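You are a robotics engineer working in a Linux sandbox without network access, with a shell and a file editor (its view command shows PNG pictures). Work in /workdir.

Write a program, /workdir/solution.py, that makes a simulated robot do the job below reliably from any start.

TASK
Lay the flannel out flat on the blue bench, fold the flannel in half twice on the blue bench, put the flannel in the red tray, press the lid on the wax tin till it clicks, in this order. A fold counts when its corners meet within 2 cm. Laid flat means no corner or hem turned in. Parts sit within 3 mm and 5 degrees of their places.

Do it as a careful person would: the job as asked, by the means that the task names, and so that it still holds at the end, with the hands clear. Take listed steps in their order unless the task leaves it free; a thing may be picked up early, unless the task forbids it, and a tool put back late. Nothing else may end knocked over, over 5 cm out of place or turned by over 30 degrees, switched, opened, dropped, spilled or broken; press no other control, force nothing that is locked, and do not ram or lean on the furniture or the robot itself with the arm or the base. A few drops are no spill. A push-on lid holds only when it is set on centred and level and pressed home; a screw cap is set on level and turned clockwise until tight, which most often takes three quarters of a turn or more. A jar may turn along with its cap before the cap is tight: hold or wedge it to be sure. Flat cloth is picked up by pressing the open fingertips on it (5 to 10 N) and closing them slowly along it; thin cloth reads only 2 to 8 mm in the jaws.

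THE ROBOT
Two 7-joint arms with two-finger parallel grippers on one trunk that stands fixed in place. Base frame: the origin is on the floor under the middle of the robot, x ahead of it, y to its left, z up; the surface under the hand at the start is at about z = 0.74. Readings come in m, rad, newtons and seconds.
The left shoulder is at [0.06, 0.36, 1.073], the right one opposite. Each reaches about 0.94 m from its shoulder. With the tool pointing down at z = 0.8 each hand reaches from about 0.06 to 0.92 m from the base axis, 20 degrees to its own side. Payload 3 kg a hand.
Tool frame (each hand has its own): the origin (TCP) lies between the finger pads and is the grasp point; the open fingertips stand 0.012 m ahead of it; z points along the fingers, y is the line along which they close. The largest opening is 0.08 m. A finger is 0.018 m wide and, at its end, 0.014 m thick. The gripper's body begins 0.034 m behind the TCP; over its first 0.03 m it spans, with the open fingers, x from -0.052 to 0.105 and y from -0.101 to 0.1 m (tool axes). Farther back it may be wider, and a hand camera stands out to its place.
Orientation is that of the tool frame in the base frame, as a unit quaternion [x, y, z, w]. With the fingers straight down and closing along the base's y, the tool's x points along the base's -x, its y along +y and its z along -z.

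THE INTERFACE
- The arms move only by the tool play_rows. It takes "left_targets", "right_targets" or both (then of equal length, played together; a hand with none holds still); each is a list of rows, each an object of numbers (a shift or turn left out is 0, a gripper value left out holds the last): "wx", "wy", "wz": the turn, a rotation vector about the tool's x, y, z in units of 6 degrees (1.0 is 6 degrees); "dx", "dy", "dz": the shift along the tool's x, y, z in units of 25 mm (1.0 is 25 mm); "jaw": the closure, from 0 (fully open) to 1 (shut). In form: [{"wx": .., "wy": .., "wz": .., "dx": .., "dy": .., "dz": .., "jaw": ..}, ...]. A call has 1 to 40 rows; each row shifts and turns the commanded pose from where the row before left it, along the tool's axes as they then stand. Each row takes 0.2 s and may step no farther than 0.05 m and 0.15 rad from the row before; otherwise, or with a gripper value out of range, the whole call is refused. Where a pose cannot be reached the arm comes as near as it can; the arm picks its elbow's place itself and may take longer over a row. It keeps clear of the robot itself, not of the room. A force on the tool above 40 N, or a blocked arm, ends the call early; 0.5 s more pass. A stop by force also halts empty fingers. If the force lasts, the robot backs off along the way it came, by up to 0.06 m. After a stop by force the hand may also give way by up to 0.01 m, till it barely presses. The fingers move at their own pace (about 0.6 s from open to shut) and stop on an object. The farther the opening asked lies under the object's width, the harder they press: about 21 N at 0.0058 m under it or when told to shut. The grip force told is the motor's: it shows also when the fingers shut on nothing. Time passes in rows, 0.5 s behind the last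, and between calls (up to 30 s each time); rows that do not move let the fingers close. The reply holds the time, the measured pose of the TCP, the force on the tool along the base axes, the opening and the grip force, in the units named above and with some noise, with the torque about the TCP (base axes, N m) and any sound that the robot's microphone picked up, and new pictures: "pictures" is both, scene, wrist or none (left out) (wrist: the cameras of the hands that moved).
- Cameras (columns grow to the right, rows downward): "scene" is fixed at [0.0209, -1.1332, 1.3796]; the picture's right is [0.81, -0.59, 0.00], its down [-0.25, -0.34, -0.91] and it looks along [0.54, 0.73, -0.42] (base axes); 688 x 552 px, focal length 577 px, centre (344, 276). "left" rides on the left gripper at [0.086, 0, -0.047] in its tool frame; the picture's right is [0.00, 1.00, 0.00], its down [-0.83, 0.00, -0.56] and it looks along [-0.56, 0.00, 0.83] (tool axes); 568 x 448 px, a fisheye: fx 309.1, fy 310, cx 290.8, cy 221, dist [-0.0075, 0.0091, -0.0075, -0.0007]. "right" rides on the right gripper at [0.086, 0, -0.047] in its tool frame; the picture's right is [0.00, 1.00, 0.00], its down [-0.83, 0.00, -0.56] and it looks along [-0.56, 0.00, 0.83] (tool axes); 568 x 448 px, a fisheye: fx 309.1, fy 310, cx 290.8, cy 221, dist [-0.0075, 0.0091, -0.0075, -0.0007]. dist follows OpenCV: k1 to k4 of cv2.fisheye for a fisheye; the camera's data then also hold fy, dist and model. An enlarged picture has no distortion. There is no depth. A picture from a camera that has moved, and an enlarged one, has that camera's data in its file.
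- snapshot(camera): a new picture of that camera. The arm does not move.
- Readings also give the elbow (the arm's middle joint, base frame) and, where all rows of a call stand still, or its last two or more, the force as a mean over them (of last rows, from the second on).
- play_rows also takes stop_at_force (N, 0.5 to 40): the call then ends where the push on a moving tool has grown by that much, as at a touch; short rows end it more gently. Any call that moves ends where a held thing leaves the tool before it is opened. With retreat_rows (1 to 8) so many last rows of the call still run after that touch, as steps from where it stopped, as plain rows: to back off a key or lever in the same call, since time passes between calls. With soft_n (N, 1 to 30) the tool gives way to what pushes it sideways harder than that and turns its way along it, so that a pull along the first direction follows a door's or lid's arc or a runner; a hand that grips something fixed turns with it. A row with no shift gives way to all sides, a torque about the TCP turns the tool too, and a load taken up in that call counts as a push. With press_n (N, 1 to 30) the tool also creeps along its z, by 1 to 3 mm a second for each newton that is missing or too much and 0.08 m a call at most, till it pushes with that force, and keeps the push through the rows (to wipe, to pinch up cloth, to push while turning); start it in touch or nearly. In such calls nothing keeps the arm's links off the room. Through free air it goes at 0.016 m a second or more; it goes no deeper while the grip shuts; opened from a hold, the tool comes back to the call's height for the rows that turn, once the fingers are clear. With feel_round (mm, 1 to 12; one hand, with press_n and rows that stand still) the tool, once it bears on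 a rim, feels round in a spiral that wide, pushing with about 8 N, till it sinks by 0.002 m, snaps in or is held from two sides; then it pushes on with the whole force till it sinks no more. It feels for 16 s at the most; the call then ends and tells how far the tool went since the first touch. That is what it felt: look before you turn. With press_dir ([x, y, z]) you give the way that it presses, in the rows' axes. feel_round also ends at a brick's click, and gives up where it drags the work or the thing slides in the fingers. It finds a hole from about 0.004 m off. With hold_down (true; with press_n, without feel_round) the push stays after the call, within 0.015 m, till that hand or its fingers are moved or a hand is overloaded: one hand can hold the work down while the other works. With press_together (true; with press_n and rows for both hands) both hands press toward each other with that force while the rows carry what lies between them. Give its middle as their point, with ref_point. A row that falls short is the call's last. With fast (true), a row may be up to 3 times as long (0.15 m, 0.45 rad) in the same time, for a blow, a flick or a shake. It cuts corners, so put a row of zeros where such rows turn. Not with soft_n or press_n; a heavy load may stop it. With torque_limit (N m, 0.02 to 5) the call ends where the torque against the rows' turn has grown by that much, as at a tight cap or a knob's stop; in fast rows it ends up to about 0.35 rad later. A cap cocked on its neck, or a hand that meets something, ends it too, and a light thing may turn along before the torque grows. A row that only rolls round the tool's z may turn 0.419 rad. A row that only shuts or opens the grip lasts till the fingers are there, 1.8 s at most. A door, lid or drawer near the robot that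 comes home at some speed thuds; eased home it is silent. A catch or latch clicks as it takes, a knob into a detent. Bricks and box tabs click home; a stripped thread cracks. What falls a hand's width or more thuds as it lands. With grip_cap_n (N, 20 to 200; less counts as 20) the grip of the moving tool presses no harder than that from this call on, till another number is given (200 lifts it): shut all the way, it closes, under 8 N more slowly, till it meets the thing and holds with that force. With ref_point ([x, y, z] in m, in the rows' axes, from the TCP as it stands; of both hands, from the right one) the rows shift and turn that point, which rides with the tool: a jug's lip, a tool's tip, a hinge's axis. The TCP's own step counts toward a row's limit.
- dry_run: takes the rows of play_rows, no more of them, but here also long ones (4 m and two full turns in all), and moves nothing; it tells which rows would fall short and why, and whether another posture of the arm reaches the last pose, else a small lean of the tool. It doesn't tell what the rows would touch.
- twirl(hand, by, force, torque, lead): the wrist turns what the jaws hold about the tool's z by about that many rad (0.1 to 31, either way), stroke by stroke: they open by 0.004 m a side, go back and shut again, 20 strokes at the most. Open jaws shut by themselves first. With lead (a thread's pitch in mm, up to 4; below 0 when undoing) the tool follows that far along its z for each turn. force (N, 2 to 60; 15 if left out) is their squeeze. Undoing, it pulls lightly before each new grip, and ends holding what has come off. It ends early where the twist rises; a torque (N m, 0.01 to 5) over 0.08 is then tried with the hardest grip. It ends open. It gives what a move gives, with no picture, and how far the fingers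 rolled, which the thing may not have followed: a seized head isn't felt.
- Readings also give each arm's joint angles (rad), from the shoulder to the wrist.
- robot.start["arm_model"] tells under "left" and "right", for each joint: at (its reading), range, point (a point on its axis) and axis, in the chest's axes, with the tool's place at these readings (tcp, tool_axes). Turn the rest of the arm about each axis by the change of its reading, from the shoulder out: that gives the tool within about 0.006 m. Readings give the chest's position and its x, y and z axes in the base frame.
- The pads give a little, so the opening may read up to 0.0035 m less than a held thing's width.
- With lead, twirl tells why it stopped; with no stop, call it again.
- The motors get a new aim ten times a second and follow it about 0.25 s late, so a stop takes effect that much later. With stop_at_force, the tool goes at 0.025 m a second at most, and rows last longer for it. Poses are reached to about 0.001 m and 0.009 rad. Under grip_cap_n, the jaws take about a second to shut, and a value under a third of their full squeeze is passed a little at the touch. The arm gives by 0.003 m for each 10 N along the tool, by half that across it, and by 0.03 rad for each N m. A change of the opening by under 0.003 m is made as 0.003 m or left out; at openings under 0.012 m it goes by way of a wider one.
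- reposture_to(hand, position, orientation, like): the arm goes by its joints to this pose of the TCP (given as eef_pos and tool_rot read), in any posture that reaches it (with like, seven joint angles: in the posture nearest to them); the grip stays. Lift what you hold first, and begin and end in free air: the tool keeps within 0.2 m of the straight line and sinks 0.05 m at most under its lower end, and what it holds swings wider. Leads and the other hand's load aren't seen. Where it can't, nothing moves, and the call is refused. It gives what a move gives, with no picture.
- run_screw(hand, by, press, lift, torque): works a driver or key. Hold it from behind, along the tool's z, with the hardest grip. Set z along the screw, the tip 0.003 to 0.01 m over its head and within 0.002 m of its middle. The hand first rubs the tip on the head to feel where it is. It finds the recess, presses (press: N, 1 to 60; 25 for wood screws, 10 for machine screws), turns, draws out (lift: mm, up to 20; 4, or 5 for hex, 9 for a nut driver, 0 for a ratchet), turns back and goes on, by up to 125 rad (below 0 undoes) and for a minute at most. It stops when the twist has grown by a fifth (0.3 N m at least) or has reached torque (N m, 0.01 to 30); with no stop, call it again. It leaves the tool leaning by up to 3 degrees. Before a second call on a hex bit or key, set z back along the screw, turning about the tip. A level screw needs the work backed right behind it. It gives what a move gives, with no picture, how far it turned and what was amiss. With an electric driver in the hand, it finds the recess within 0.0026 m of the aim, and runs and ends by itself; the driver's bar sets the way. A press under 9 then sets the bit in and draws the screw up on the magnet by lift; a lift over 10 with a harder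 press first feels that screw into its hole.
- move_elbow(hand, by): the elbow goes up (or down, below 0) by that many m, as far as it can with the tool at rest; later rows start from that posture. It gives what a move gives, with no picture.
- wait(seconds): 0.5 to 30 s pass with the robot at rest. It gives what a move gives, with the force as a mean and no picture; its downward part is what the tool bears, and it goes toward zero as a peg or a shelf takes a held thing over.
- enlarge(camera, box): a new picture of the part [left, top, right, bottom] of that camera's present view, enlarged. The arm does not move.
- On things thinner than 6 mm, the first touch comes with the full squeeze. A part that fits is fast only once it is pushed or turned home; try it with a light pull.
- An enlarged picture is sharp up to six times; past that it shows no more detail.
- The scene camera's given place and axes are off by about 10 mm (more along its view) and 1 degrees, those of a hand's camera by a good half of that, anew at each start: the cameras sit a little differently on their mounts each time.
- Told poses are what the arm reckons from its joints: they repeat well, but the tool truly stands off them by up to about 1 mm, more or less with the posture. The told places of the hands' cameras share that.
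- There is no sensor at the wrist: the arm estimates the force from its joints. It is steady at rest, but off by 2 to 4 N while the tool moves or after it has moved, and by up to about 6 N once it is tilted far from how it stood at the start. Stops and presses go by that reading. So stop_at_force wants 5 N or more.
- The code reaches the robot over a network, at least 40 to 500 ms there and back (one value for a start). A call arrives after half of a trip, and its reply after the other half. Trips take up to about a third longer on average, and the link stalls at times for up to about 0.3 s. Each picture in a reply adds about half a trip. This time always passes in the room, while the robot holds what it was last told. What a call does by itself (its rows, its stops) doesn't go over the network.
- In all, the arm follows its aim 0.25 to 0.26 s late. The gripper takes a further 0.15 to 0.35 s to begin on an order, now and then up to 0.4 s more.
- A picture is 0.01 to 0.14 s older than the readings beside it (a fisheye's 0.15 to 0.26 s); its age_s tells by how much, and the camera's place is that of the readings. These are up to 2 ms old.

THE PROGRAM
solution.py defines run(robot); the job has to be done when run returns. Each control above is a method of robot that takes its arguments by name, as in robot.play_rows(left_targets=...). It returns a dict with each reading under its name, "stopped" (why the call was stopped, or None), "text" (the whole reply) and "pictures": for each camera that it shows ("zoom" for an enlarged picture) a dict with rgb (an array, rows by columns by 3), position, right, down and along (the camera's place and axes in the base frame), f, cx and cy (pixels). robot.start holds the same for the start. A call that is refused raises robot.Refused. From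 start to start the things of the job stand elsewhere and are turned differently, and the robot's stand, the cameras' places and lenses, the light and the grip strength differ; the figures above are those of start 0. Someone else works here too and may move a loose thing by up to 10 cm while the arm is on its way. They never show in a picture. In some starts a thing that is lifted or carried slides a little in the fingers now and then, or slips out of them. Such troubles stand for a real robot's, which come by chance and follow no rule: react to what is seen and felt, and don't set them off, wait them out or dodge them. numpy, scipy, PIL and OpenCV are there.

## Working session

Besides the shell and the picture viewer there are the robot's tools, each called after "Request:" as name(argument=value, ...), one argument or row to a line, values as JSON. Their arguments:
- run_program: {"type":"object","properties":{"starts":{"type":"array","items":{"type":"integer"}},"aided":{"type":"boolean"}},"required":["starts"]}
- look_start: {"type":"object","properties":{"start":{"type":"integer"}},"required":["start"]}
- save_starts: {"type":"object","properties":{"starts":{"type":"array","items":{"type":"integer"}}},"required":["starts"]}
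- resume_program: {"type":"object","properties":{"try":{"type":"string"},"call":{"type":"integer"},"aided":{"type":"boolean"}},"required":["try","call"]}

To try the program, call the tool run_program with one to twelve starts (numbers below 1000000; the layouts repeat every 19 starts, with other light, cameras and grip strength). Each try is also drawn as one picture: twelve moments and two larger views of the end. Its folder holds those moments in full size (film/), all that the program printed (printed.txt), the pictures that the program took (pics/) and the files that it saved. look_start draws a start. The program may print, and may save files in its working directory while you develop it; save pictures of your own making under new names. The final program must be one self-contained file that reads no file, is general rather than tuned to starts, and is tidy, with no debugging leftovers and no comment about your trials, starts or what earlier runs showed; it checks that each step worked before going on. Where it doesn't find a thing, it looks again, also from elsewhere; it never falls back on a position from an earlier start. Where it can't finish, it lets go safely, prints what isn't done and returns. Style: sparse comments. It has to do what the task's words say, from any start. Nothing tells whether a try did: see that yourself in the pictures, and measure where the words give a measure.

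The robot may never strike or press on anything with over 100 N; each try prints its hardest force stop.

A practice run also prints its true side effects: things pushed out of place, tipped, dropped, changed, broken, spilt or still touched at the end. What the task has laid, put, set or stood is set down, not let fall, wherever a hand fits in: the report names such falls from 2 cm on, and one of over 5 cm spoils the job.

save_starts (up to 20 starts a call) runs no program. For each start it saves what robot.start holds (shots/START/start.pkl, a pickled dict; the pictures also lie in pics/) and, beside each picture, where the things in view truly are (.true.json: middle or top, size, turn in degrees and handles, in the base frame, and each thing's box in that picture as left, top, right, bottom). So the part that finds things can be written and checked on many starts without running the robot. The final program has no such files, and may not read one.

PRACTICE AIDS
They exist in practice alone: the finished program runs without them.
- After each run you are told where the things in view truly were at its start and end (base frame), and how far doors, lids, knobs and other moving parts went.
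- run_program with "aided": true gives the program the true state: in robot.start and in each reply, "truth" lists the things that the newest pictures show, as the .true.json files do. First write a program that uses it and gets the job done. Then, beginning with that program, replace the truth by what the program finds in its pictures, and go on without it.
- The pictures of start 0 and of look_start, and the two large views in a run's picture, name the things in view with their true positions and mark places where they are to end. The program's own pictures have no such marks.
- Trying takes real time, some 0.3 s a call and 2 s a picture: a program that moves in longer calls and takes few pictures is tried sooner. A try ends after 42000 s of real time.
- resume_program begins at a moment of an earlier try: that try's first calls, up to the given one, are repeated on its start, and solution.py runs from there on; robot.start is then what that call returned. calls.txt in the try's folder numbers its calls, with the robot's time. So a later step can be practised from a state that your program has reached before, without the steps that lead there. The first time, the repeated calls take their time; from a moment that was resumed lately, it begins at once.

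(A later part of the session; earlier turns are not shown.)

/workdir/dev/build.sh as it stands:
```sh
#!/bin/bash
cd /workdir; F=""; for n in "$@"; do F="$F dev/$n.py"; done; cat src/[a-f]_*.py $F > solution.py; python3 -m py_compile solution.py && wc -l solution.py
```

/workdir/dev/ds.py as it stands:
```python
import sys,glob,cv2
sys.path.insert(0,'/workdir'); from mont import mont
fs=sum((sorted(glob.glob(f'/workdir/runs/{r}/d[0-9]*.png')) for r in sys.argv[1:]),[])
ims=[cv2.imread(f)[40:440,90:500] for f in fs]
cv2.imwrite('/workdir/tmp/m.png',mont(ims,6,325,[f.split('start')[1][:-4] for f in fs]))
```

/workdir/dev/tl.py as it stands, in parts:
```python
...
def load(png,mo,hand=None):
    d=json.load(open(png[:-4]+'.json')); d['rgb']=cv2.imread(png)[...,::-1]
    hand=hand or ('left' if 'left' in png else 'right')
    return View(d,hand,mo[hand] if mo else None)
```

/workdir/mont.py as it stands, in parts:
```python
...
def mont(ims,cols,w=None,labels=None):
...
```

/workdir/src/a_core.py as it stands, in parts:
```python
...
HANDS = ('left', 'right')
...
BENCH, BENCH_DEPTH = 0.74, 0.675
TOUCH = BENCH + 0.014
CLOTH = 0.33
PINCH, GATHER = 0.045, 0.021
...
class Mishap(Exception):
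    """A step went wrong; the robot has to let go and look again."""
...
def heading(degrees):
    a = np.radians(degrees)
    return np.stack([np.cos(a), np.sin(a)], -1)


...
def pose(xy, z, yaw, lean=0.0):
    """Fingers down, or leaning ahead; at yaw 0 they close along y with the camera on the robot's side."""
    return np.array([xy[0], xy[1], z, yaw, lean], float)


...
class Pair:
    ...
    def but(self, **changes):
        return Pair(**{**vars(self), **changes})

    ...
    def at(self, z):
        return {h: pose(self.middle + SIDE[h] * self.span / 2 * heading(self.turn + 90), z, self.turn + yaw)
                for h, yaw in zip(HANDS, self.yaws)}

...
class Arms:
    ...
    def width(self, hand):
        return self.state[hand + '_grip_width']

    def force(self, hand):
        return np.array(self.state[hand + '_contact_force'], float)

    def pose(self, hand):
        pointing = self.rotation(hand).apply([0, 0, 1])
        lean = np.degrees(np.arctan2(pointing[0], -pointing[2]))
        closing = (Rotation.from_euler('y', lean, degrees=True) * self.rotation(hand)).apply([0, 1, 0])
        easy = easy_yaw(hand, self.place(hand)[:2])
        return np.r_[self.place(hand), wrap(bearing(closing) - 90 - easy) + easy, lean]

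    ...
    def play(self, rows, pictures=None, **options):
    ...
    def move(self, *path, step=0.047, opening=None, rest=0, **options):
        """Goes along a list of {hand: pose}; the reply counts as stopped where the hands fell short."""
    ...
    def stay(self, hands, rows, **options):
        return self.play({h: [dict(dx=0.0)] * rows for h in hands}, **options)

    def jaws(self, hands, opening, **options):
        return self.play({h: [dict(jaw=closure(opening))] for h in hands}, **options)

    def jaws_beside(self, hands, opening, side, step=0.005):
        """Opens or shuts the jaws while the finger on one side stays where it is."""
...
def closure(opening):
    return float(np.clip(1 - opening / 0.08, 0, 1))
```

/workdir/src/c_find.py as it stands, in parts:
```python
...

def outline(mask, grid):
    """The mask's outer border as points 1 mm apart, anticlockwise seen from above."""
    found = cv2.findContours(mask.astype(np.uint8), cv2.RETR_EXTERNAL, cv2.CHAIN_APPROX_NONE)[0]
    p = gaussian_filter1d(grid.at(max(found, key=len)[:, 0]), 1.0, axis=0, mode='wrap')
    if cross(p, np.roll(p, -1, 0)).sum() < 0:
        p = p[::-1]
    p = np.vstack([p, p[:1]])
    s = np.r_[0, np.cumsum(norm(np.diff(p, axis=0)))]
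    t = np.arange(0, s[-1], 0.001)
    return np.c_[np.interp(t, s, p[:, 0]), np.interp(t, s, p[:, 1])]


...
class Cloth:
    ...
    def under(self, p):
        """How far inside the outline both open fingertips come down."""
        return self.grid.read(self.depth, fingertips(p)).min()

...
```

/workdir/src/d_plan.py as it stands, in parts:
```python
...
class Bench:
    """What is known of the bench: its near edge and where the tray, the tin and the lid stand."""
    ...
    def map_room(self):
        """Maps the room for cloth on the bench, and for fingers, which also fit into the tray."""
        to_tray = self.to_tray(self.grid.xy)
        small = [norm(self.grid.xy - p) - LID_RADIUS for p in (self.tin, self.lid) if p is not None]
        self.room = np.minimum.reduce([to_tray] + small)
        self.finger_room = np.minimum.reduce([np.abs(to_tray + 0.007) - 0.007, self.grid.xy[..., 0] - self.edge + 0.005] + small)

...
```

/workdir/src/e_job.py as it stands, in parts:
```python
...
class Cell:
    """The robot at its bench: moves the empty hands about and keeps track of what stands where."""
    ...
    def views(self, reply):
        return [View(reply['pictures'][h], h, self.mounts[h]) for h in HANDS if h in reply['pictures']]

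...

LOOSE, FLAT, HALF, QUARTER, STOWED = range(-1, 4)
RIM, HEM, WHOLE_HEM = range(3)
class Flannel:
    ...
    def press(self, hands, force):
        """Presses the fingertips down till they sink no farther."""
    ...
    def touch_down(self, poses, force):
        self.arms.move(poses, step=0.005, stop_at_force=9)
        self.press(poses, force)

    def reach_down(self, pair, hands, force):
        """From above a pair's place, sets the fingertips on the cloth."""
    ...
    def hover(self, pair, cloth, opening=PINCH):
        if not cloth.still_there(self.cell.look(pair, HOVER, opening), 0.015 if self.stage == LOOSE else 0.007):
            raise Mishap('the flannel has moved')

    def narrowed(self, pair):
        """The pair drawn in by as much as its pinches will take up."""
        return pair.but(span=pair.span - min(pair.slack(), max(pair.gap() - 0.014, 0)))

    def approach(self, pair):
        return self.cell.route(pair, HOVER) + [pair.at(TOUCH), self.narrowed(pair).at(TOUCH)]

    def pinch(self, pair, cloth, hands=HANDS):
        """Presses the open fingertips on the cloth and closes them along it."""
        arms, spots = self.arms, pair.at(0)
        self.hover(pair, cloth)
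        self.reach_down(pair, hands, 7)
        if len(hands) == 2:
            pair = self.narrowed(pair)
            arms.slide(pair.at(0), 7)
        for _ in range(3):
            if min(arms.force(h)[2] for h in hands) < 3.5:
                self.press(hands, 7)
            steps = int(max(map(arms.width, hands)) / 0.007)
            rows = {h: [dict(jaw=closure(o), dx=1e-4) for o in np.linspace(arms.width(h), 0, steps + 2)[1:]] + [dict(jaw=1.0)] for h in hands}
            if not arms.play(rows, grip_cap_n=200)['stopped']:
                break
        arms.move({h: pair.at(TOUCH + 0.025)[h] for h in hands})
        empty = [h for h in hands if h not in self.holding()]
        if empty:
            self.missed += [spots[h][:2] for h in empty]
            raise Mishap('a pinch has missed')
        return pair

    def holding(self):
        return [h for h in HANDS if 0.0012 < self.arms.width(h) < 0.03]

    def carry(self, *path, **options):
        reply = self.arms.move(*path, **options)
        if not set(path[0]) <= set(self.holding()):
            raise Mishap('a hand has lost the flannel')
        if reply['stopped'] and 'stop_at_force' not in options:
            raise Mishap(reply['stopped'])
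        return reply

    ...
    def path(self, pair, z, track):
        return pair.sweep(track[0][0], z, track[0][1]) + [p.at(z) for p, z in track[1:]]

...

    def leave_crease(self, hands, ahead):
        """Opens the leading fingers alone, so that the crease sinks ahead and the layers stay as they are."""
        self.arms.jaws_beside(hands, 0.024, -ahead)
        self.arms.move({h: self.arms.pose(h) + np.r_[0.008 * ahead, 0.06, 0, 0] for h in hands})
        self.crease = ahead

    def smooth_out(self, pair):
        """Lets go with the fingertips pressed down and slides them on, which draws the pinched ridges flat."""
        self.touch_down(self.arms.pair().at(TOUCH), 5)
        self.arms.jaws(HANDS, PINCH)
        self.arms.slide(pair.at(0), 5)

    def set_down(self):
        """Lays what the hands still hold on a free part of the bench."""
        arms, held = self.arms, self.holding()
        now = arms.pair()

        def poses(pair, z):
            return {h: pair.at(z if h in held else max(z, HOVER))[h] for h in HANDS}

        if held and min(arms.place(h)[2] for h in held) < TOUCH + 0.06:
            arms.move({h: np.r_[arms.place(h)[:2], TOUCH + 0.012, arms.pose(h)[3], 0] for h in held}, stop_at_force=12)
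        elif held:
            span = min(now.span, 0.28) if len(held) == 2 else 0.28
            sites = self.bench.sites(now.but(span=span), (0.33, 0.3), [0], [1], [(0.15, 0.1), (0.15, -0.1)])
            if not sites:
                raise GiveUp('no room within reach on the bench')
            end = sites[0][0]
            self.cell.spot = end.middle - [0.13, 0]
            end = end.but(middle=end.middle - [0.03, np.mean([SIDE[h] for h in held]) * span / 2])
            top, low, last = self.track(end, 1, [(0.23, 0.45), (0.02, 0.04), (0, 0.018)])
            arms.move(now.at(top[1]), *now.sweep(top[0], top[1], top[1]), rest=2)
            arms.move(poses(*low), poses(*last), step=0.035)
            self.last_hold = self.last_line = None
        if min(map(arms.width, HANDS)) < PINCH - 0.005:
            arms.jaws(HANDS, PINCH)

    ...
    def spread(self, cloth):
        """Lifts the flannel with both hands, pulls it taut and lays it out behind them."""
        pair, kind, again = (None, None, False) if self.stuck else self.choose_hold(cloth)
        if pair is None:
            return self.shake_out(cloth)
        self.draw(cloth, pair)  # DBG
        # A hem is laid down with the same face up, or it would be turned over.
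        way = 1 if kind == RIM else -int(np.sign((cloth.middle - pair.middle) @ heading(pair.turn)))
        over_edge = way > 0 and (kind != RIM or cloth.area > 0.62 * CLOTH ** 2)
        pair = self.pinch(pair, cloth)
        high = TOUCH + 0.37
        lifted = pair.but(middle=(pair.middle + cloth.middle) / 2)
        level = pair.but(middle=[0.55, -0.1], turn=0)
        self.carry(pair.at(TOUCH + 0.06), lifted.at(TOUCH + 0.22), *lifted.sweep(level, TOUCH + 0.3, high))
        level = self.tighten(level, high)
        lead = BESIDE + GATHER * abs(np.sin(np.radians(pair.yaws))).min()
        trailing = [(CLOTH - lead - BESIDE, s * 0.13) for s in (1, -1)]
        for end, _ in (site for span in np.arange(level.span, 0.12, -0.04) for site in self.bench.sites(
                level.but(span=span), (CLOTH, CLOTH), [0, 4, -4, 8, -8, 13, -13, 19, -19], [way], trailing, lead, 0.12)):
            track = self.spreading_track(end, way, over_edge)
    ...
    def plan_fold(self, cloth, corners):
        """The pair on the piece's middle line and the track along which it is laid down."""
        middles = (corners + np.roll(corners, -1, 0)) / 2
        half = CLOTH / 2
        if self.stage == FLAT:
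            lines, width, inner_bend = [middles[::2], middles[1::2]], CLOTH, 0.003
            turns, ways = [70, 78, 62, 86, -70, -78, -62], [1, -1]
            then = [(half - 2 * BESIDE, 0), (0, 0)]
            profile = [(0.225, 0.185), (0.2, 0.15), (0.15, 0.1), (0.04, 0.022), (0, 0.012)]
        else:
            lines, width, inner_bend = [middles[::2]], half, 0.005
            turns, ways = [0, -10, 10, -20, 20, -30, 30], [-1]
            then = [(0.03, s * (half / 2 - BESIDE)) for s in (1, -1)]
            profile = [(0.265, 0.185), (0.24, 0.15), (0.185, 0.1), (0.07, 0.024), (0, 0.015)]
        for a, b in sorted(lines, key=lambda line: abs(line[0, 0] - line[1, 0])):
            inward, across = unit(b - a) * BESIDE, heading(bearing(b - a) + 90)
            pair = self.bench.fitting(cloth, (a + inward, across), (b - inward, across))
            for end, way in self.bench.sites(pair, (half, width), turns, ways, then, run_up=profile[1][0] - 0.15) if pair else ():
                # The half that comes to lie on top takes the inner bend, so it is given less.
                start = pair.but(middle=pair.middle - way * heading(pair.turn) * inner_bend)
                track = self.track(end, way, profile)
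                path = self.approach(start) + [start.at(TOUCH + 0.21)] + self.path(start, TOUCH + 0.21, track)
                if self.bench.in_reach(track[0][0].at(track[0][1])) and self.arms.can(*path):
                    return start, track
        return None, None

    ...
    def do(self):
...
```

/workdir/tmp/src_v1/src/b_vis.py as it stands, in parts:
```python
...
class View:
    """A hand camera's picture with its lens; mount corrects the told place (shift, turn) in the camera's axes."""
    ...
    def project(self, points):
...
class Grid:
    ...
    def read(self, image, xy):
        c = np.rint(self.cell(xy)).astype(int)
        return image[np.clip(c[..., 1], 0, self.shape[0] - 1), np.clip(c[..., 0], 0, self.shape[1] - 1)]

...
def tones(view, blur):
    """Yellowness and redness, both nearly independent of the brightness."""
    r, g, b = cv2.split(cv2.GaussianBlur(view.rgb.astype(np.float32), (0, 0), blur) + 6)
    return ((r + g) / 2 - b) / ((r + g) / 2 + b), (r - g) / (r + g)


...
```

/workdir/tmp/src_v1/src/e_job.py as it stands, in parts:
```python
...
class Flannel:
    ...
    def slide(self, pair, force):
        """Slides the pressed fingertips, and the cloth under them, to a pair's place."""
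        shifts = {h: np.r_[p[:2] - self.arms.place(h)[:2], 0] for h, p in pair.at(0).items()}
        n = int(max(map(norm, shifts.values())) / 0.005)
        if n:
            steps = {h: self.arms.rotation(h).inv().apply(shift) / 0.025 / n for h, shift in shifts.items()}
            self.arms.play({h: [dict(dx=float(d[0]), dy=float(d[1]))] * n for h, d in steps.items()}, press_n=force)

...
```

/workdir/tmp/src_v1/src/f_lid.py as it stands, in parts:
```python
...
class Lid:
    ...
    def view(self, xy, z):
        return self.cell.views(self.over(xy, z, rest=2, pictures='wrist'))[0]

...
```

```bash
cd /workdir; cat dev/m2.py; python3 - <<'E'
import sys,cv2
sys.path.insert(0,'/workdir'); from mont import mont
fs=['runs/020_start11/pics/%s.png'%n for n in ('136_left','136_right','145_left','145_right','152_left','152_right')]
cv2.imwrite('tmp/m.png',mont([cv2.imread(f) for f in fs],3,560,[f[-13:] for f in fs]))
E
```

```text
MOST = 7


def run(robot):
    cell = Cell(robot)
    try:
        cell.begin()
        if which(robot) in (8, 9, 10, 13):
            return lid_test(cell)
        Flannel(cell).do()
    except GiveUp as e:
        print('gave up', e)
```

View /workdir/tmp/m.png

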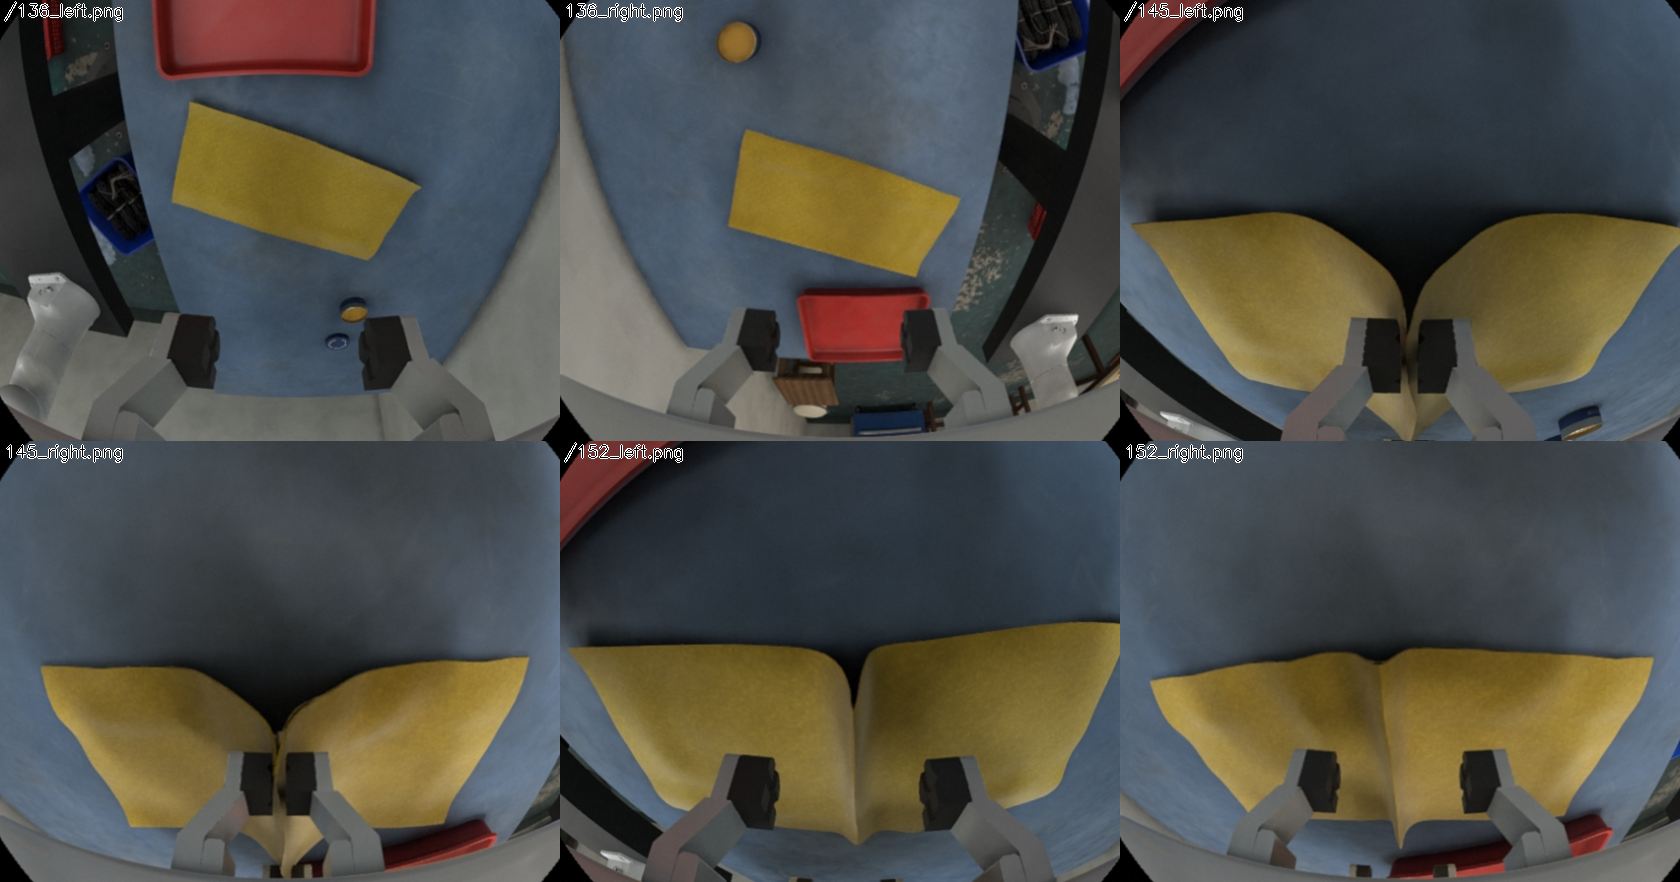

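```bash
cd /workdir; rm -rf tmp/src_v2; cp -r src tmp/src_v2; python3 - <<'E'
import re
p='src/e_job.py'; s=open(p).read()
old=s[s.index("    def pinch(self"):s.index("    def holding(self):")]
new='''    def pinch(self, pair, cloth, hands=HANDS, force=7):
        """Presses the open fingertips on the cloth and closes them along it."""
        arms, spots = self.arms, pair.at(0)
        self.hover(pair, cloth)
        self.reach_down(pair, hands, force)
        if len(hands) == 2:
            pair = self.narrowed(pair)
            arms.slide(pair.at(0), force)
        for _ in range(3):
            if min(arms.force(h)[2] for h in hands) < force / 2:
                self.press(hands, force)
            steps = int(max(map(arms.width, hands)) / 0.007)
            rows = {h: [dict(jaw=closure(o * (o > 0.016))) for o in np.linspace(arms.width(h), 0, steps + 2)[1:]] for h in hands}
            if not arms.play(rows, grip_cap_n=20)['stopped']:
                break
        arms.move({h: pair.at(TOUCH + 0.025)[h] for h in hands})
        empty = [h for h in hands if h not in self.holding()]
        if empty:
            self.missed += [spots[h][:2] for h in empty]
            raise Mishap('a pinch has missed')
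        return pair

'''
s=s.replace(old,new)
old=s[s.index("    def leave_crease(self"):s.index("    def set_down(self):")]
new='''    def leave_crease(self, hands, ahead):
        """Opens the leading fingers alone and tips the crease over with the others, which evens the layers out."""
        arms = self.arms
        arms.jaws_beside(hands, 0.03, -ahead)
        self.stage > LOOSE and self.arms.stay(HANDS, 1, pictures='wrist')  # DBG
        start = {h: arms.pose(h) for h in hands}
        arms.move(*({h: p + np.r_[d * ahead, z, 0, 0] for h, p in start.items()} for d, z in TIP), step=0.006, stop_at_force=12)
        arms.move({h: arms.pose(h) + [0, 0, 0.06, 0, 0] for h in hands})
        self.crease = ahead

    def smooth_out(self, pair):
        """Lets go with the fingertips pressed down and slides them on, which draws the pinched ridges flat."""
        self.arms.jaws(HANDS, 0.013)
        self.touch_down(self.arms.pair().at(TOUCH), 7)
        self.arms.jaws(HANDS, PINCH + 0.01)
        self.arms.slide(pair.at(0), 7)

'''
s=s.replace(old,new)
s=s.replace("profile = [(0.225, 0.185), (0.2, 0.15), (0.15, 0.1), (0.04, 0.022), (0, 0.012)]","run_up = 0.225")
s=s.replace("profile = [(0.265, 0.185), (0.24, 0.15), (0.185, 0.1), (0.07, 0.024), (0, 0.015)]","run_up = 0.24")
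s=s.replace("        for a, b in sorted(lines, key=lambda line: abs(line[0, 0] - line[1, 0])):\n","""        # The hems touch down while the hands move nearly level; a steeper way would tuck them under.
        profile = [(run_up - d, z) for d, z in ((-0.03, 0.175), (0, 0.148), (0.04, 0.138), (0.08, 0.122), (0.12, 0.092), (0.16, 0.05))]
        profile += [(0.03, 0.02), (0, 0.013)]
        for a, b in sorted(lines, key=lambda line: abs(line[0, 0] - line[1, 0])):
""")
s=s.replace("run_up=profile[1][0] - 0.15)","run_up=run_up - 0.15)")
s=s.replace("""        self.pinch(pair, cloth)
        self.carry(pair.at(TOUCH + 0.21), step=0.035)
""","""        self.pinch(pair, cloth, force=8 if self.stage == FLAT else 18)
        reply = self.carry(pair.at(TOUCH + 0.05), rest=1, pictures='wrist')
        if any(flannel_at(view, pair.at(0)[view.hand][:2]) for view in self.cell.views(reply)):
            raise Mishap('the lower layer has stayed behind')
        self.carry(pair.at(TOUCH + 0.21), step=0.035)
""")
s=s.replace("LOOSE, FLAT, HALF","TIP = ((0.012, 0), (0.022, -0.008))\nLOOSE, FLAT, HALF")
open(p,'w').write(s)
p='src/c_find.py'; s=open(p).read()
s=s.replace('''def outline(mask, grid):''','''def flannel_at(view, spot):
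    """Whether flannel is seen at a spot on the bench."""
    u, v = np.rint(view.project([*spot, BENCH])).astype(int)
    log('UNDER', view.hand, u, v, tones(view, 3)[0][v, u])  # DBG
    return tones(view, 3)[0][v, u] > 0.2


def outline(mask, grid):''')
open(p,'w').write(s)
E
cat > dev/cal.sh <<'E'
#!/bin/bash
# embeds a run's calibration for resumed runs
cd /workdir; python3 -c "
import sys
print('CAL = pickle.loads(%r)' % open('runs/$1/cal.pkl','rb').read())
print('STAGE, CREASE, MOST, SPOT = $2, $3, $4, $5')" > dev/cal.py
E
chmod +x dev/cal.sh; cat > dev/r1.py <<'E'
def run(robot):
    cell = Cell(robot)
    cell.mounts, _, edge, tray, tin, lid = CAL
    cell.bench = b = Bench(edge)
    b.tray, b.tin, b.lid = tray, tin, lid
    b.map_room()
    cell.spot = np.array(SPOT)
    f = Flannel(cell)
    f.stage, f.crease = STAGE, heading(CREASE)
    try:
        f.do()
    except GiveUp as e:
        print('gave up', e)
    for l in open('log.txt'):
        if l.startswith(('UNDER', 'SHAPE', 'STAGE', 'MISHAP', 'HOLD')):
            print(l.strip()[:150])
E
python3 - <<'E'
import os,json,numpy as np,cv2
os.chdir('/workdir/tmp')
for f in 'a_core b_vis c_find'.split(): exec(open(f'/workdir/src/{f}.py').read())
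log=print
for n in ('145','160','178'):
  for h,spot in (('left',[0.611,0.0]),('right',[0.565,-0.1265])):
    j=json.load(open(f'/workdir/runs/020_start11/pics/{n}_{h}.json')); j['rgb']=cv2.imread(f'/workdir/runs/020_start11/pics/{n}_{h}.png')[...,::-1]
    try: flannel_at(View(j,h),spot)
    except KeyError as e: print(j.keys()); raise
E
dev/cal.sh 019_start11 1 70 1 "[0.588,-0.063]"; dev/build.sh cal r1
```

```text
UNDER left 295 255 -0.016078012
UNDER right 290 254 0.01733342
UNDER left 291 247 -0.029719608
UNDER right 290 245 0.33130303
UNDER left 290 243 -0.0075516556
UNDER right 289 244 -0.0012026057
1545 solution.py
```

Request:
resume_program(
  try="019_start11",
  call=107,
  aided=true,
)

```text
start 11: the program ran to its end; ended at 256 s after 19 calls; force stops 0; side effects: none; picture: runs/021_start11/film.png
truly, at the start (base frame, m): flannel middle [0.503, -0.132, 0.761], its own corners [[0.528, -0.137, 0.741], [0.59, -0.206, 0.741], [0.501, -0.251, 0.741], [0.434, -0.018, 0.741]], 30% lying open; blue bench top [0.698, -0.2, 0.74], turned -90.0 degrees; red tray top [0.55, 0.23, 0.744], turned -90.0 degrees; wax tin middle [0.71, -0.318, 0.753], turned 97.0 degrees; wax tin lid middle [0.695, -0.444, 0.746], turned -112.0 degrees; red tray middle [0.55, 0.23, 0.755], turned -90.0 degrees
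truly, at the end (base frame, m): flannel middle [0.483, -0.1, 0.744], its own corners [[0.551, -0.184, 0.741], [0.563, -0.181, 0.745], [0.566, -0.177, 0.742], [0.567, -0.172, 0.741]], 26% lying open; blue bench top [0.698, -0.2, 0.74], turned -90.0 degrees; red tray top [0.55, 0.23, 0.744], turned -90.0 degrees; wax tin middle [0.71, -0.318, 0.753], turned 97.0 degrees; wax tin lid middle [0.695, -0.444, 0.746], turned -112.0 degrees; red tray middle [0.55, 0.23, 0.755], turned -90.0 degrees
gave up the flannel would not come right
SHAPE 2 off [ 0.1691 -0.0078  0.1666 -0.0063] stray 0.0038 blunt 0.0053 skew 0.0002 area 0.487 [[0.404, -0.078], [0.718, -0.192], [0.771, -0.044], [0.
SHAPE 1 off [ 0.0041 -0.0078  0.0016 -0.0063] stray 0.0038 blunt 0.0053 skew 0.0002 area 0.487 [[0.404, -0.078], [0.718, -0.192], [0.771, -0.044], [0.
STAGE 1 call 1 area 0.49
HOLD fold 1 [ 0.5927 -0.0626] -19.999122185496617 to [ 0.424 -0.096] 0
UNDER left 289 231 -0.031715117
UNDER right 286 237 0.045477048
SHAPE 0 off [-0.1574 -0.163  -0.1583 -0.1661] stray 0.0064 blunt 0.0088 skew 0.0017 area 0.263 [[0.395, -0.179], [0.567, -0.181], [0.568, -0.014], [0.
```

```bash
cd /workdir; cat > dev/sh.py <<'E'
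"""Short view of a log."""
import sys,re,glob
for d in sorted(glob.glob(f'/workdir/runs/{sys.argv[1]}*')):
    L=open(d+'/log.txt').read().splitlines()
    a,b=(int(x) for x in sys.argv[2:4]) if len(sys.argv)>3 else (0,1e9)
    n=0
    for l in L:
        m=re.match(r'#(\d+) (\S+) t=(\S+) real=(\S+) stop=(.*?) l:',l)
        if l.startswith('#'): n=int(l[1:].split()[0])
        if not a<=n<=b: continue
        if m:
            P=re.findall(r'([lr]):\[([^\]]*)\] F\[([^\]]*)\] w(\S+) g(\S+)',l)
            print('#%s t=%s'%(m[1],m[3]),*['%s %s Fz%s w%.1f g%.0f'%(h,' '.join('%.3f'%float(v) for v in p.split()[:3]),F.split(',')[2],float(w)*1e3,float(g)) for h,p,F,w,g in P],'' if m[5]=='None' else m[5][:95])
        elif not l.startswith(('TRAY','SITE')): print(l[:170])
E
python3 dev/sh.py 021
```

```text
#1 t=223.6 l 0.589 0.086 1.080 Fz -0.3 w44.6 g0 r 0.588 -0.214 1.080 Fz 0.8 w45.0 g0 
    TRUE [[0.402, -0.082, 0.741], [0.718, -0.197, 0.741], [0.719, -0.189, 0.741], [0.404, -0.076, 0.741]] 0.51 0.756
SHAPE 2 off [ 0.1691 -0.0078  0.1666 -0.0063] stray 0.0038 blunt 0.0053 skew 0.0002 area 0.487 [[0.404, -0.078], [0.718, -0.192], [0.771, -0.044], [0.459, 0.07]]
SHAPE 1 off [ 0.0041 -0.0078  0.0016 -0.0063] stray 0.0038 blunt 0.0053 skew 0.0002 area 0.487 [[0.404, -0.078], [0.718, -0.192], [0.771, -0.044], [0.459, 0.07]]
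STAGE 1 call 1 area 0.49
#2 dry 20 every row is in reach
STATE 1 call 2 area 0.49 [(97, 1.3, 0.14, (157, 328)), (106, 1.8, 0.2, False), (79, 1.7, 0.27, (151, 337)), (81, 1.5, 0.13, (337, 155))]
HOLD fold 1 [ 0.5927 -0.0626] -19.999122185496617 to [ 0.424 -0.096] 0
#3 t=226.5 l 0.615 -0.000 0.840 Fz -0.6 w44.6 g0 r 0.569 -0.126 0.840 Fz -0.8 w45.0 g0 
    TRUE [[0.402, -0.082, 0.741], [0.718, -0.197, 0.741], [0.719, -0.189, 0.741], [0.404, -0.076, 0.741]] 0.51 0.756
#4 t=227.8 l 0.615 -0.000 0.767 Fz 0.7 w44.6 g0 r 0.570 -0.125 0.766 Fz -0.5 w45.0 g0 
#5 t=228.9 l 0.616 0.001 0.754 Fz 2.2 w44.6 g0 r 0.570 -0.126 0.755 Fz 4.2 w45.0 g0 
#6 t=230.1 l 0.617 -0.000 0.755 Fz 17.1 w44.8 g0 r 0.571 -0.126 0.755 Fz 17.9 w45.0 g0 
#7 t=234.6 l 0.617 -0.002 0.754 Fz 16.8 w3.2 g22 r 0.572 -0.124 0.755 Fz 14.7 w5.3 g21 
#8 t=235.8 l 0.614 0.001 0.769 Fz -0.7 w3.2 g22 r 0.568 -0.126 0.772 Fz -1.1 w3.2 g20 
#9 t=236.8 l 0.616 0.001 0.804 Fz -0.6 w3.2 g23 r 0.570 -0.126 0.804 Fz -1.7 w3.2 g21 
    TRUE [[0.441, -0.099, 0.741], [0.687, -0.186, 0.741], [0.688, -0.18, 0.741], [0.441, -0.092, 0.741]] 0.41 0.808
UNDER left 289 231 -0.031715117
UNDER right 286 237 0.045477048
#10 t=238.4 l 0.615 0.001 0.963 Fz -0.4 w3.2 g23 r 0.569 -0.126 0.963 Fz -0.4 w3.2 g21 
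#11 t=240.4 l 0.695 -0.029 0.930 Fz 0.1 w3.2 g23 r 0.694 -0.163 0.929 Fz -1.9 w3.2 g20 
#12 t=241.1 l 0.695 -0.029 0.930 Fz 0.1 w3.2 g23 r 0.694 -0.163 0.929 Fz -1.9 w3.2 g20 
    TRUE [[0.699, -0.178, 0.769], [0.708, -0.174, 0.767], [0.705, -0.17, 0.764], [0.697, -0.165, 0.76]] 0.07 0.933
#13 t=245.8 l 0.424 -0.030 0.768 Fz 0.5 w3.2 g23 r 0.425 -0.164 0.767 Fz -0.4 w3.2 g20 
#14 t=246.5 l 0.424 -0.030 0.768 Fz 0.5 w3.2 g23 r 0.425 -0.164 0.767 Fz -0.1 w3.2 g20 
    TRUE [[0.555, -0.183, 0.741], [0.575, -0.179, 0.743], [0.573, -0.177, 0.742], [0.568, -0.171, 0.741]] 0.24 0.771
#15 t=249.5 l 0.410 -0.030 0.768 Fz -0.2 w29.8 g0 r 0.412 -0.164 0.767 Fz 0.5 w30.0 g0 
#16 t=250.3 l 0.411 -0.030 0.768 Fz -0.3 w29.8 g0 r 0.412 -0.164 0.767 Fz 0.6 w30.0 g0 
    TRUE [[0.553, -0.183, 0.741], [0.575, -0.179, 0.743], [0.573, -0.177, 0.742], [0.568, -0.171, 0.741]] 0.25 0.764
#17 t=252.0 l 0.389 -0.030 0.760 Fz 0.2 w29.8 g0 r 0.390 -0.164 0.759 Fz 1.5 w30.0 g0 
#18 t=252.9 l 0.388 -0.030 0.819 Fz -1.0 w29.8 g0 r 0.390 -0.164 0.819 Fz -1.6 w30.0 g0 
#19 t=255.5 l 0.507 0.054 1.080 Fz 0.2 w44.8 g0 r 0.507 -0.246 1.081 Fz -0.1 w45.0 g0 
    TRUE [[0.551, -0.184, 0.741], [0.563, -0.181, 0.745], [0.566, -0.177, 0.742], [0.567, -0.172, 0.741]] 0.26 0.758
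STATE 2 call 19 area 0.26 [(102, 1.4, 0.22, (152, 170)), (108, 1.5, 0.41, False), (124, 0.4, 0.5, False), (109, 1.5, 0.23, False)]
SHAPE 0 off [-0.1574 -0.163  -0.1583 -0.1661] stray 0.0064 blunt 0.0088 skew 0.0017 area 0.263 [[0.395, -0.179], [0.567, -0.181], [0.568, -0.014], [0.397, -0.015]]
```

```bash
cd /workdir; python3 - <<'E'
p='src/e_job.py'; s=open(p).read()
s=s.replace("def pinch(self, pair, cloth, hands=HANDS, force=7):","def pinch(self, pair, cloth, hands=HANDS, force=7, opening=PINCH):")
s=s.replace("        self.hover(pair, cloth)\n        self.reach_down(pair, hands, force)","        self.hover(pair, cloth, opening)\n        self.reach_down(pair, hands, force)")
s=s.replace("self.pinch(pair, cloth, force=8 if self.stage == FLAT else 18)","self.pinch(pair, cloth, HANDS, *FOLD_PINCH[self.stage])")
s=s.replace("TIP = (","FOLD_PINCH = ((8, PINCH), (18, 0.056))\nTIP = (")
open(p,'w').write(s)
p='dev/r1.py'; s=open(p).read()
s=s.replace("('UNDER', 'SHAPE', 'STAGE', 'MISHAP', 'HOLD')","('UNDER', '    TRUE', 'STAGE', 'MISHAP', 'HOLD')")
s=s.replace("            print(l.strip()[:150])","            print(l.strip()[:150])\n        elif ' w0.00' in l:\n            print('   ', l.split()[:3:2], [x for x in l.split() if x[0] in 'wg' and x[1].isdigit()])")
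open(p,'w').write(s)
E
dev/build.sh cal r1
```

```text
1548 solution.py
```

Request:
resume_program(
  try="019_start11",
  call=107,
  aided=true,
)

```text
start 11: the program ran to its end; ended at 257 s after 20 calls; force stops 0; side effects: none; picture: runs/022_start11/film.png
truly, at the start (base frame, m): flannel middle [0.503, -0.132, 0.761], its own corners [[0.528, -0.137, 0.741], [0.59, -0.206, 0.741], [0.501, -0.251, 0.741], [0.434, -0.018, 0.741]], 30% lying open; blue bench top [0.698, -0.2, 0.74], turned -90.0 degrees; red tray top [0.55, 0.23, 0.744], turned -90.0 degrees; wax tin middle [0.71, -0.318, 0.753], turned 97.0 degrees; wax tin lid middle [0.695, -0.444, 0.746], turned -112.0 degrees; red tray middle [0.55, 0.23, 0.755], turned -90.0 degrees
truly, at the end (base frame, m): flannel middle [0.483, -0.106, 0.744], its own corners [[0.552, -0.188, 0.741], [0.545, -0.201, 0.741], [0.548, -0.196, 0.741], [0.585, -0.164, 0.742]], 28% lying open; blue bench top [0.698, -0.2, 0.74], turned -90.0 degrees; red tray top [0.55, 0.23, 0.744], turned -90.0 degrees; wax tin middle [0.71, -0.318, 0.753], turned 97.0 degrees; wax tin lid middle [0.695, -0.444, 0.746], turned -112.0 degrees; red tray middle [0.55, 0.23, 0.755], turned -90.0 degrees
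gave up the flannel would not come right
TRUE [[0.402, -0.082, 0.741], [0.718, -0.197, 0.741], [0.719, -0.189, 0.741], [0.404, -0.076, 0.741]] 0.51 0.756
STAGE 1 call 1 area 0.49
HOLD fold 1 [ 0.593  -0.0615] -20.03355975891992 to [ 0.424 -0.096] 0
TRUE [[0.402, -0.082, 0.741], [0.718, -0.197, 0.741], [0.719, -0.189, 0.741], [0.404, -0.076, 0.741]] 0.51 0.756
    ['#8', 't=236.4'] ['w0.0123', 'g18.9', 'w0.007', 'g16.9']
    ['#9', 't=237.7'] ['w0.0038', 'g17.5', 'w0.0061', 'g18.0']
    ['#10', 't=238.6'] ['w0.0038', 'g16.8', 'w0.0059', 'g18.0']
TRUE [[0.436, -0.094, 0.741], [0.666, -0.197, 0.741], [0.669, -0.19, 0.741], [0.431, -0.082, 0.741]] 0.41 0.81
UNDER left 289 232 -0.047845844
UNDER right 285 234 0.026298083
    ['#11', 't=240.2'] ['w0.0038', 'g16.8', 'w0.0059', 'g17.2']
    ['#12', 't=242.2'] ['w0.0036', 'g16.7', 'w0.0059', 'g16.9']
    ['#13', 't=242.9'] ['w0.0036', 'g16.9', 'w0.0059', 'g16.6']
TRUE [[0.689, -0.175, 0.765], [0.697, -0.19, 0.783], [0.69, -0.191, 0.781], [0.699, -0.159, 0.744]] 0.06 0.934
    ['#14', 't=247.7'] ['w0.0038', 'g16.7', 'w0.0059', 'g16.6']
    ['#15', 't=248.5'] ['w0.0038', 'g17.0', 'w0.0059', 'g17.0']
TRUE [[0.553, -0.188, 0.741], [0.554, -0.2, 0.742], [0.554, -0.197, 0.741], [0.586, -0.164, 0.742]] 0.25 0.772
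TRUE [[0.553, -0.188, 0.741], [0.555, -0.2, 0.742], [0.554, -0.197, 0.741], [0.586, -0.164, 0.742]] 0.27 0.762
TRUE [[0.552, -0.188, 0.741], [0.545, -0.201, 0.741], [0.548, -0.196, 0.741], [0.585, -0.164, 0.742]] 0.28 0.759
```

```bash
cd /workdir; sed -i 's/(18, 0.056))/(18, 0.037))/' src/e_job.py; dev/build.sh cal r1
```

```text
1548 solution.py
```

Request:
resume_program(
  try="019_start11",
  call=107,
  aided=true,
)

```text
start 11: the program ran to its end; ended at 239 s after 11 calls; force stops 0; side effects: none; picture: runs/023_start11/film.png
truly, at the start (base frame, m): flannel middle [0.503, -0.132, 0.761], its own corners [[0.528, -0.137, 0.741], [0.59, -0.206, 0.741], [0.501, -0.251, 0.741], [0.434, -0.018, 0.741]], 30% lying open; blue bench top [0.698, -0.2, 0.74], turned -90.0 degrees; red tray top [0.55, 0.23, 0.744], turned -90.0 degrees; wax tin middle [0.71, -0.318, 0.753], turned 97.0 degrees; wax tin lid middle [0.695, -0.444, 0.746], turned -112.0 degrees; red tray middle [0.55, 0.23, 0.755], turned -90.0 degrees
truly, at the end (base frame, m): flannel middle [0.587, -0.063, 0.743], its own corners [[0.419, -0.102, 0.741], [0.713, -0.185, 0.742], [0.715, -0.182, 0.741], [0.406, -0.074, 0.741]], 48% lying open; blue bench top [0.698, -0.2, 0.74], turned -90.0 degrees; red tray top [0.55, 0.23, 0.744], turned -90.0 degrees; wax tin middle [0.71, -0.318, 0.753], turned 97.0 degrees; wax tin lid middle [0.695, -0.444, 0.746], turned -112.0 degrees; red tray middle [0.55, 0.23, 0.755], turned -90.0 degrees
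gave up the flannel would not come right
TRUE [[0.402, -0.082, 0.741], [0.718, -0.197, 0.741], [0.719, -0.189, 0.741], [0.404, -0.076, 0.741]] 0.51 0.756
STAGE 1 call 1 area 0.49
HOLD fold 1 [ 0.593  -0.0615] -20.03355975891992 to [ 0.424 -0.096] 0
TRUE [[0.402, -0.082, 0.741], [0.718, -0.197, 0.741], [0.719, -0.189, 0.741], [0.404, -0.076, 0.741]] 0.51 0.756
    ['#7', 't=233.5'] ['w0.0015', 'g26.9', 'w0.0114', 'g17.6']
    ['#8', 't=234.5'] ['w0.0015', 'g26.3', 'w0.0', 'g0.0']
MISHAP a pinch has missed
    ['#9', 't=235.3'] ['w0.0015', 'g26.7', 'w0.0', 'g0.2']
TRUE [[0.419, -0.102, 0.741], [0.713, -0.185, 0.742], [0.715, -0.182, 0.741], [0.406, -0.074, 0.741]] 0.48 0.763
```

```bash
cd /workdir; python3 - <<'E'
p='src/e_job.py'; s=open(p).read()
s=s.replace("(18, 0.037))","(18, PINCH))")
s=s.replace("lines, width, inner_bend = [middles[::2], middles[1::2]], CLOTH, 0.003","lines, width = [middles[::2], middles[1::2]], CLOTH")
s=s.replace("lines, width, inner_bend = [middles[::2]], half, 0.005","lines, width = [middles[::2]], half")
s=s.replace("""                # The half that comes to lie on top takes the inner bend, so it is given less.
                start = pair.but(middle=pair.middle - way * heading(pair.turn) * inner_bend)
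""","")
s=s.replace("path = self.approach(start) + [start.at(TOUCH + 0.21)] + self.path(start, TOUCH + 0.21, track)","path = self.approach(pair) + [pair.at(TOUCH + 0.21)] + self.path(pair, TOUCH + 0.21, track)")
s=s.replace("return start, track","return pair, track")
open(p,'w').write(s)
E
dev/build.sh cal r1
```

```text
1546 solution.py
```

Request:
resume_program(
  try="019_start11",
  call=107,
  aided=true,
)

```text
start 11: the program ran to its end; ended at 256 s after 20 calls; force stops 0; side effects: none; picture: runs/024_start11/film.png
truly, at the start (base frame, m): flannel middle [0.503, -0.132, 0.761], its own corners [[0.528, -0.137, 0.741], [0.59, -0.206, 0.741], [0.501, -0.251, 0.741], [0.434, -0.018, 0.741]], 30% lying open; blue bench top [0.698, -0.2, 0.74], turned -90.0 degrees; red tray top [0.55, 0.23, 0.744], turned -90.0 degrees; wax tin middle [0.71, -0.318, 0.753], turned 97.0 degrees; wax tin lid middle [0.695, -0.444, 0.746], turned -112.0 degrees; red tray middle [0.55, 0.23, 0.755], turned -90.0 degrees
truly, at the end (base frame, m): flannel middle [0.485, -0.101, 0.744], its own corners [[0.556, -0.185, 0.741], [0.566, -0.18, 0.744], [0.567, -0.178, 0.742], [0.565, -0.177, 0.741]], 26% lying open; blue bench top [0.698, -0.2, 0.74], turned -90.0 degrees; red tray top [0.55, 0.23, 0.744], turned -90.0 degrees; wax tin middle [0.71, -0.318, 0.753], turned 97.0 degrees; wax tin lid middle [0.695, -0.444, 0.746], turned -112.0 degrees; red tray middle [0.55, 0.23, 0.755], turned -90.0 degrees
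gave up the flannel would not come right
TRUE [[0.402, -0.082, 0.741], [0.718, -0.197, 0.741], [0.719, -0.189, 0.741], [0.404, -0.076, 0.741]] 0.51 0.756
STAGE 1 call 1 area 0.49
HOLD fold 1 [ 0.5883 -0.0598] -20.03355975891992 to [ 0.424 -0.096] 0
TRUE [[0.402, -0.082, 0.741], [0.718, -0.197, 0.741], [0.719, -0.189, 0.741], [0.404, -0.076, 0.741]] 0.51 0.756
    ['#8', 't=235.7'] ['w0.0042', 'g23.3', 'w0.0044', 'g22.5']
    ['#9', 't=236.4'] ['w0.0042', 'g22.9', 'w0.0044', 'g21.8']
    ['#10', 't=237.4'] ['w0.0042', 'g22.2', 'w0.0044', 'g21.9']
TRUE [[0.439, -0.099, 0.741], [0.68, -0.185, 0.741], [0.682, -0.179, 0.741], [0.44, -0.092, 0.741]] 0.4 0.809
UNDER left 288 233 -0.034529366
UNDER right 286 234 0.051027626
    ['#11', 't=239.0'] ['w0.0042', 'g22.8', 'w0.0044', 'g21.8']
    ['#12', 't=241.0'] ['w0.0042', 'g22.6', 'w0.0044', 'g21.7']
    ['#13', 't=241.7'] ['w0.0042', 'g22.9', 'w0.0044', 'g22.7']
TRUE [[0.701, -0.177, 0.767], [0.708, -0.173, 0.766], [0.704, -0.173, 0.765], [0.697, -0.17, 0.763]] 0.07 0.933
    ['#14', 't=246.3'] ['w0.0042', 'g22.4', 'w0.0044', 'g22.1']
    ['#15', 't=247.1'] ['w0.0042', 'g22.9', 'w0.0044', 'g22.3']
TRUE [[0.556, -0.185, 0.741], [0.574, -0.182, 0.743], [0.571, -0.181, 0.741], [0.565, -0.177, 0.741]] 0.24 0.772
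TRUE [[0.556, -0.185, 0.741], [0.575, -0.182, 0.743], [0.571, -0.181, 0.741], [0.565, -0.177, 0.741]] 0.26 0.76
TRUE [[0.556, -0.185, 0.741], [0.566, -0.18, 0.744], [0.567, -0.178, 0.742], [0.565, -0.177, 0.741]] 0.26 0.755
```

```bash
cd /workdir; python3 dev/ds.py 019_start3 019_start11; grep -n "HOLD wipe" -A22 runs/019_start3/log.txt | grep -v TRAY | cut -c1-190 | head -24
```

```text
156:HOLD wipe [ 0.5489 -0.398 ]
157-#90 play_rows t=216.3 real=9.4 stop=None l:[   0.6575   -0.1607    0.8393 -113.9242    2.1623] F[-0.1, -1.2, -0.4] w0.0 g19.0 r:[ 0.5774 -0.3336  0.8393 65.9181 -0.0338] F[-1.6, -0.8, -0
158-    TRUE [[0.857, -0.278, 0.745], [0.735, 0.024, 0.741], [0.432, -0.087, 0.741], [0.553, -0.385, 0.755]] 0.98 0.755
159-#91 play_rows t=218.1 real=4.4 stop=None l:[   0.6552   -0.1599    0.7667 -114.3988   -0.0963] F[0.7, -1.7, -1.8] w0.0 g18.7 r:[ 0.578  -0.3344  0.7663 65.2498  0.2278] F[-0.6, -0.5, 0.7
160-#92 play_rows t=219.5 real=8.3 stop=None l:[   0.657    -0.1618    0.7544 -114.3987    0.062 ] F[-0.2, -1.2, 0.5] w0.0 g18.9 r:[ 0.5779 -0.3347  0.7543 65.7599  0.1244] F[-1.8, 0.3, 0.6]
161-#93 play_rows t=220.8 real=16.4 stop=None l:[   0.6572   -0.1623    0.7541 -114.3981    0.2824] F[-1.5, 0.9, 7.3] w0.0 g18.4 r:[ 0.5782 -0.3348  0.7536 65.7599  0.1244] F[-3.8, -0.1, 7.6
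162-#94 play_rows t=222.2 real=15.0 stop=None l:[   0.6572   -0.1623    0.7541 -114.3981    0.2824] F[-1.4, 0.9, 7.2] w0.0 g19.0 r:[ 0.5784 -0.3348  0.7536 65.7599  0.1244] F[-3.7, -0.1, 7.7
163-#95 play_rows t=223.8 real=17.0 stop=None l:[   0.6578   -0.1626    0.754  -114.3981    0.2824] F[-2.6, 1.3, 16.0] w0.0 g19.0 r:[ 0.5784 -0.3348  0.7536 65.7603  0.2828] F[-3.2, -0.2, 7.
164-#96 play_rows t=227.4 real=36.6 stop=None l:[   0.6575   -0.1637    0.7541 -114.3346    0.3107] F[-1.8, -2.2, 15.7] w0.0 g18.6 r:[ 0.5477 -0.3997  0.7539 66.0146  0.4753] F[1.8, 5.5, 7.2
165-#97 play_rows t=228.3 real=11.2 stop=None l:[   0.6576   -0.1636    0.7541 -114.3354    0.2486] F[-1.8, 0.0, 16.2] w0.0 g19.2 r:[ 0.5453 -0.4049  0.7809 65.759  -0.447 ] F[-0.1, 0.2, 0.2
166-#98 play_rows t=231.3 real=16.1 stop=None l:[  0.6199  -0.0348   1.0697 -90.0801  -0.1615] F[0.3, -1.0, -0.3] w0.0447 g0.1 r:[ 0.6219 -0.3342  1.0791 89.8377 -0.1623] F[-0.7, -0.9, -1.5]
167-    TRUE [[0.836, -0.302, 0.745], [0.729, 0.01, 0.741], [0.427, -0.119, 0.743], [0.548, -0.4, 0.756]] 0.91 0.756
170-#99 reposture_to t=233.3 real=4.1 stop=None l:[  0.6198  -0.035    1.0692 -90.1616  -0.08  ] F[1.8, -1.6, 0.2] w0.0447 g0.1 r:[ 0.6218 -0.334   1.0791 89.8377 -0.0814] F[-0.6, -0.6, -1.0
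171-SHAPE 0 off [-0.0253 -0.0053 -0.0038 -0.0245] stray 0.0098 blunt 0.0105 skew 0.0015 area 0.917 [[0.551, -0.392], [0.839, -0.293], [0.735, 0.015], [0.434, -0.11]]
172-STAGE -1 call 99 area 0.92
173-#100 dry 10 every row is in reach
174-HOLD whole  (array([ 0.7182, -0.0385]), array([-0.9504, -0.3109])) (array([ 0.7922, -0.2701]), array([-0.9517, -0.307 ])) 17.721413405757858 0.24316256403119052 [-89.6089  90.1593]
175-STATE 7 call 100 area 0.92 [(92, 0.8, 0.08, (305, 325)), (102, 1.2, 0.19, (326, 322)), (88, 1.5, 0.13, (323, 304))]
176-#101 play_rows t=237.0 real=8.3 stop=None l:[  0.7178  -0.0386   0.8404 -71.7682   0.0929] F[0.5, -1.1, -0.5] w0.0447 g0.1 r:[  0.7916  -0.2693   0.8406 107.8184   0.0173] F[0.0, 1.1, -0
177-    TRUE [[0.836, -0.302, 0.745], [0.729, 0.01, 0.741], [0.427, -0.119, 0.743], [0.548, -0.4, 0.756]] 0.91 0.756
178-#102 play_rows t=238.7 real=5.0 stop=None l:[  0.7183  -0.0388   0.766  -71.8611  -0.16  ] F[1.5, -0.9, 0.8] w0.0447 g0.0 r:[  0.7922  -0.2699   0.7659 107.8189   0.    ] F[-1.2, 1.1, 0.
```

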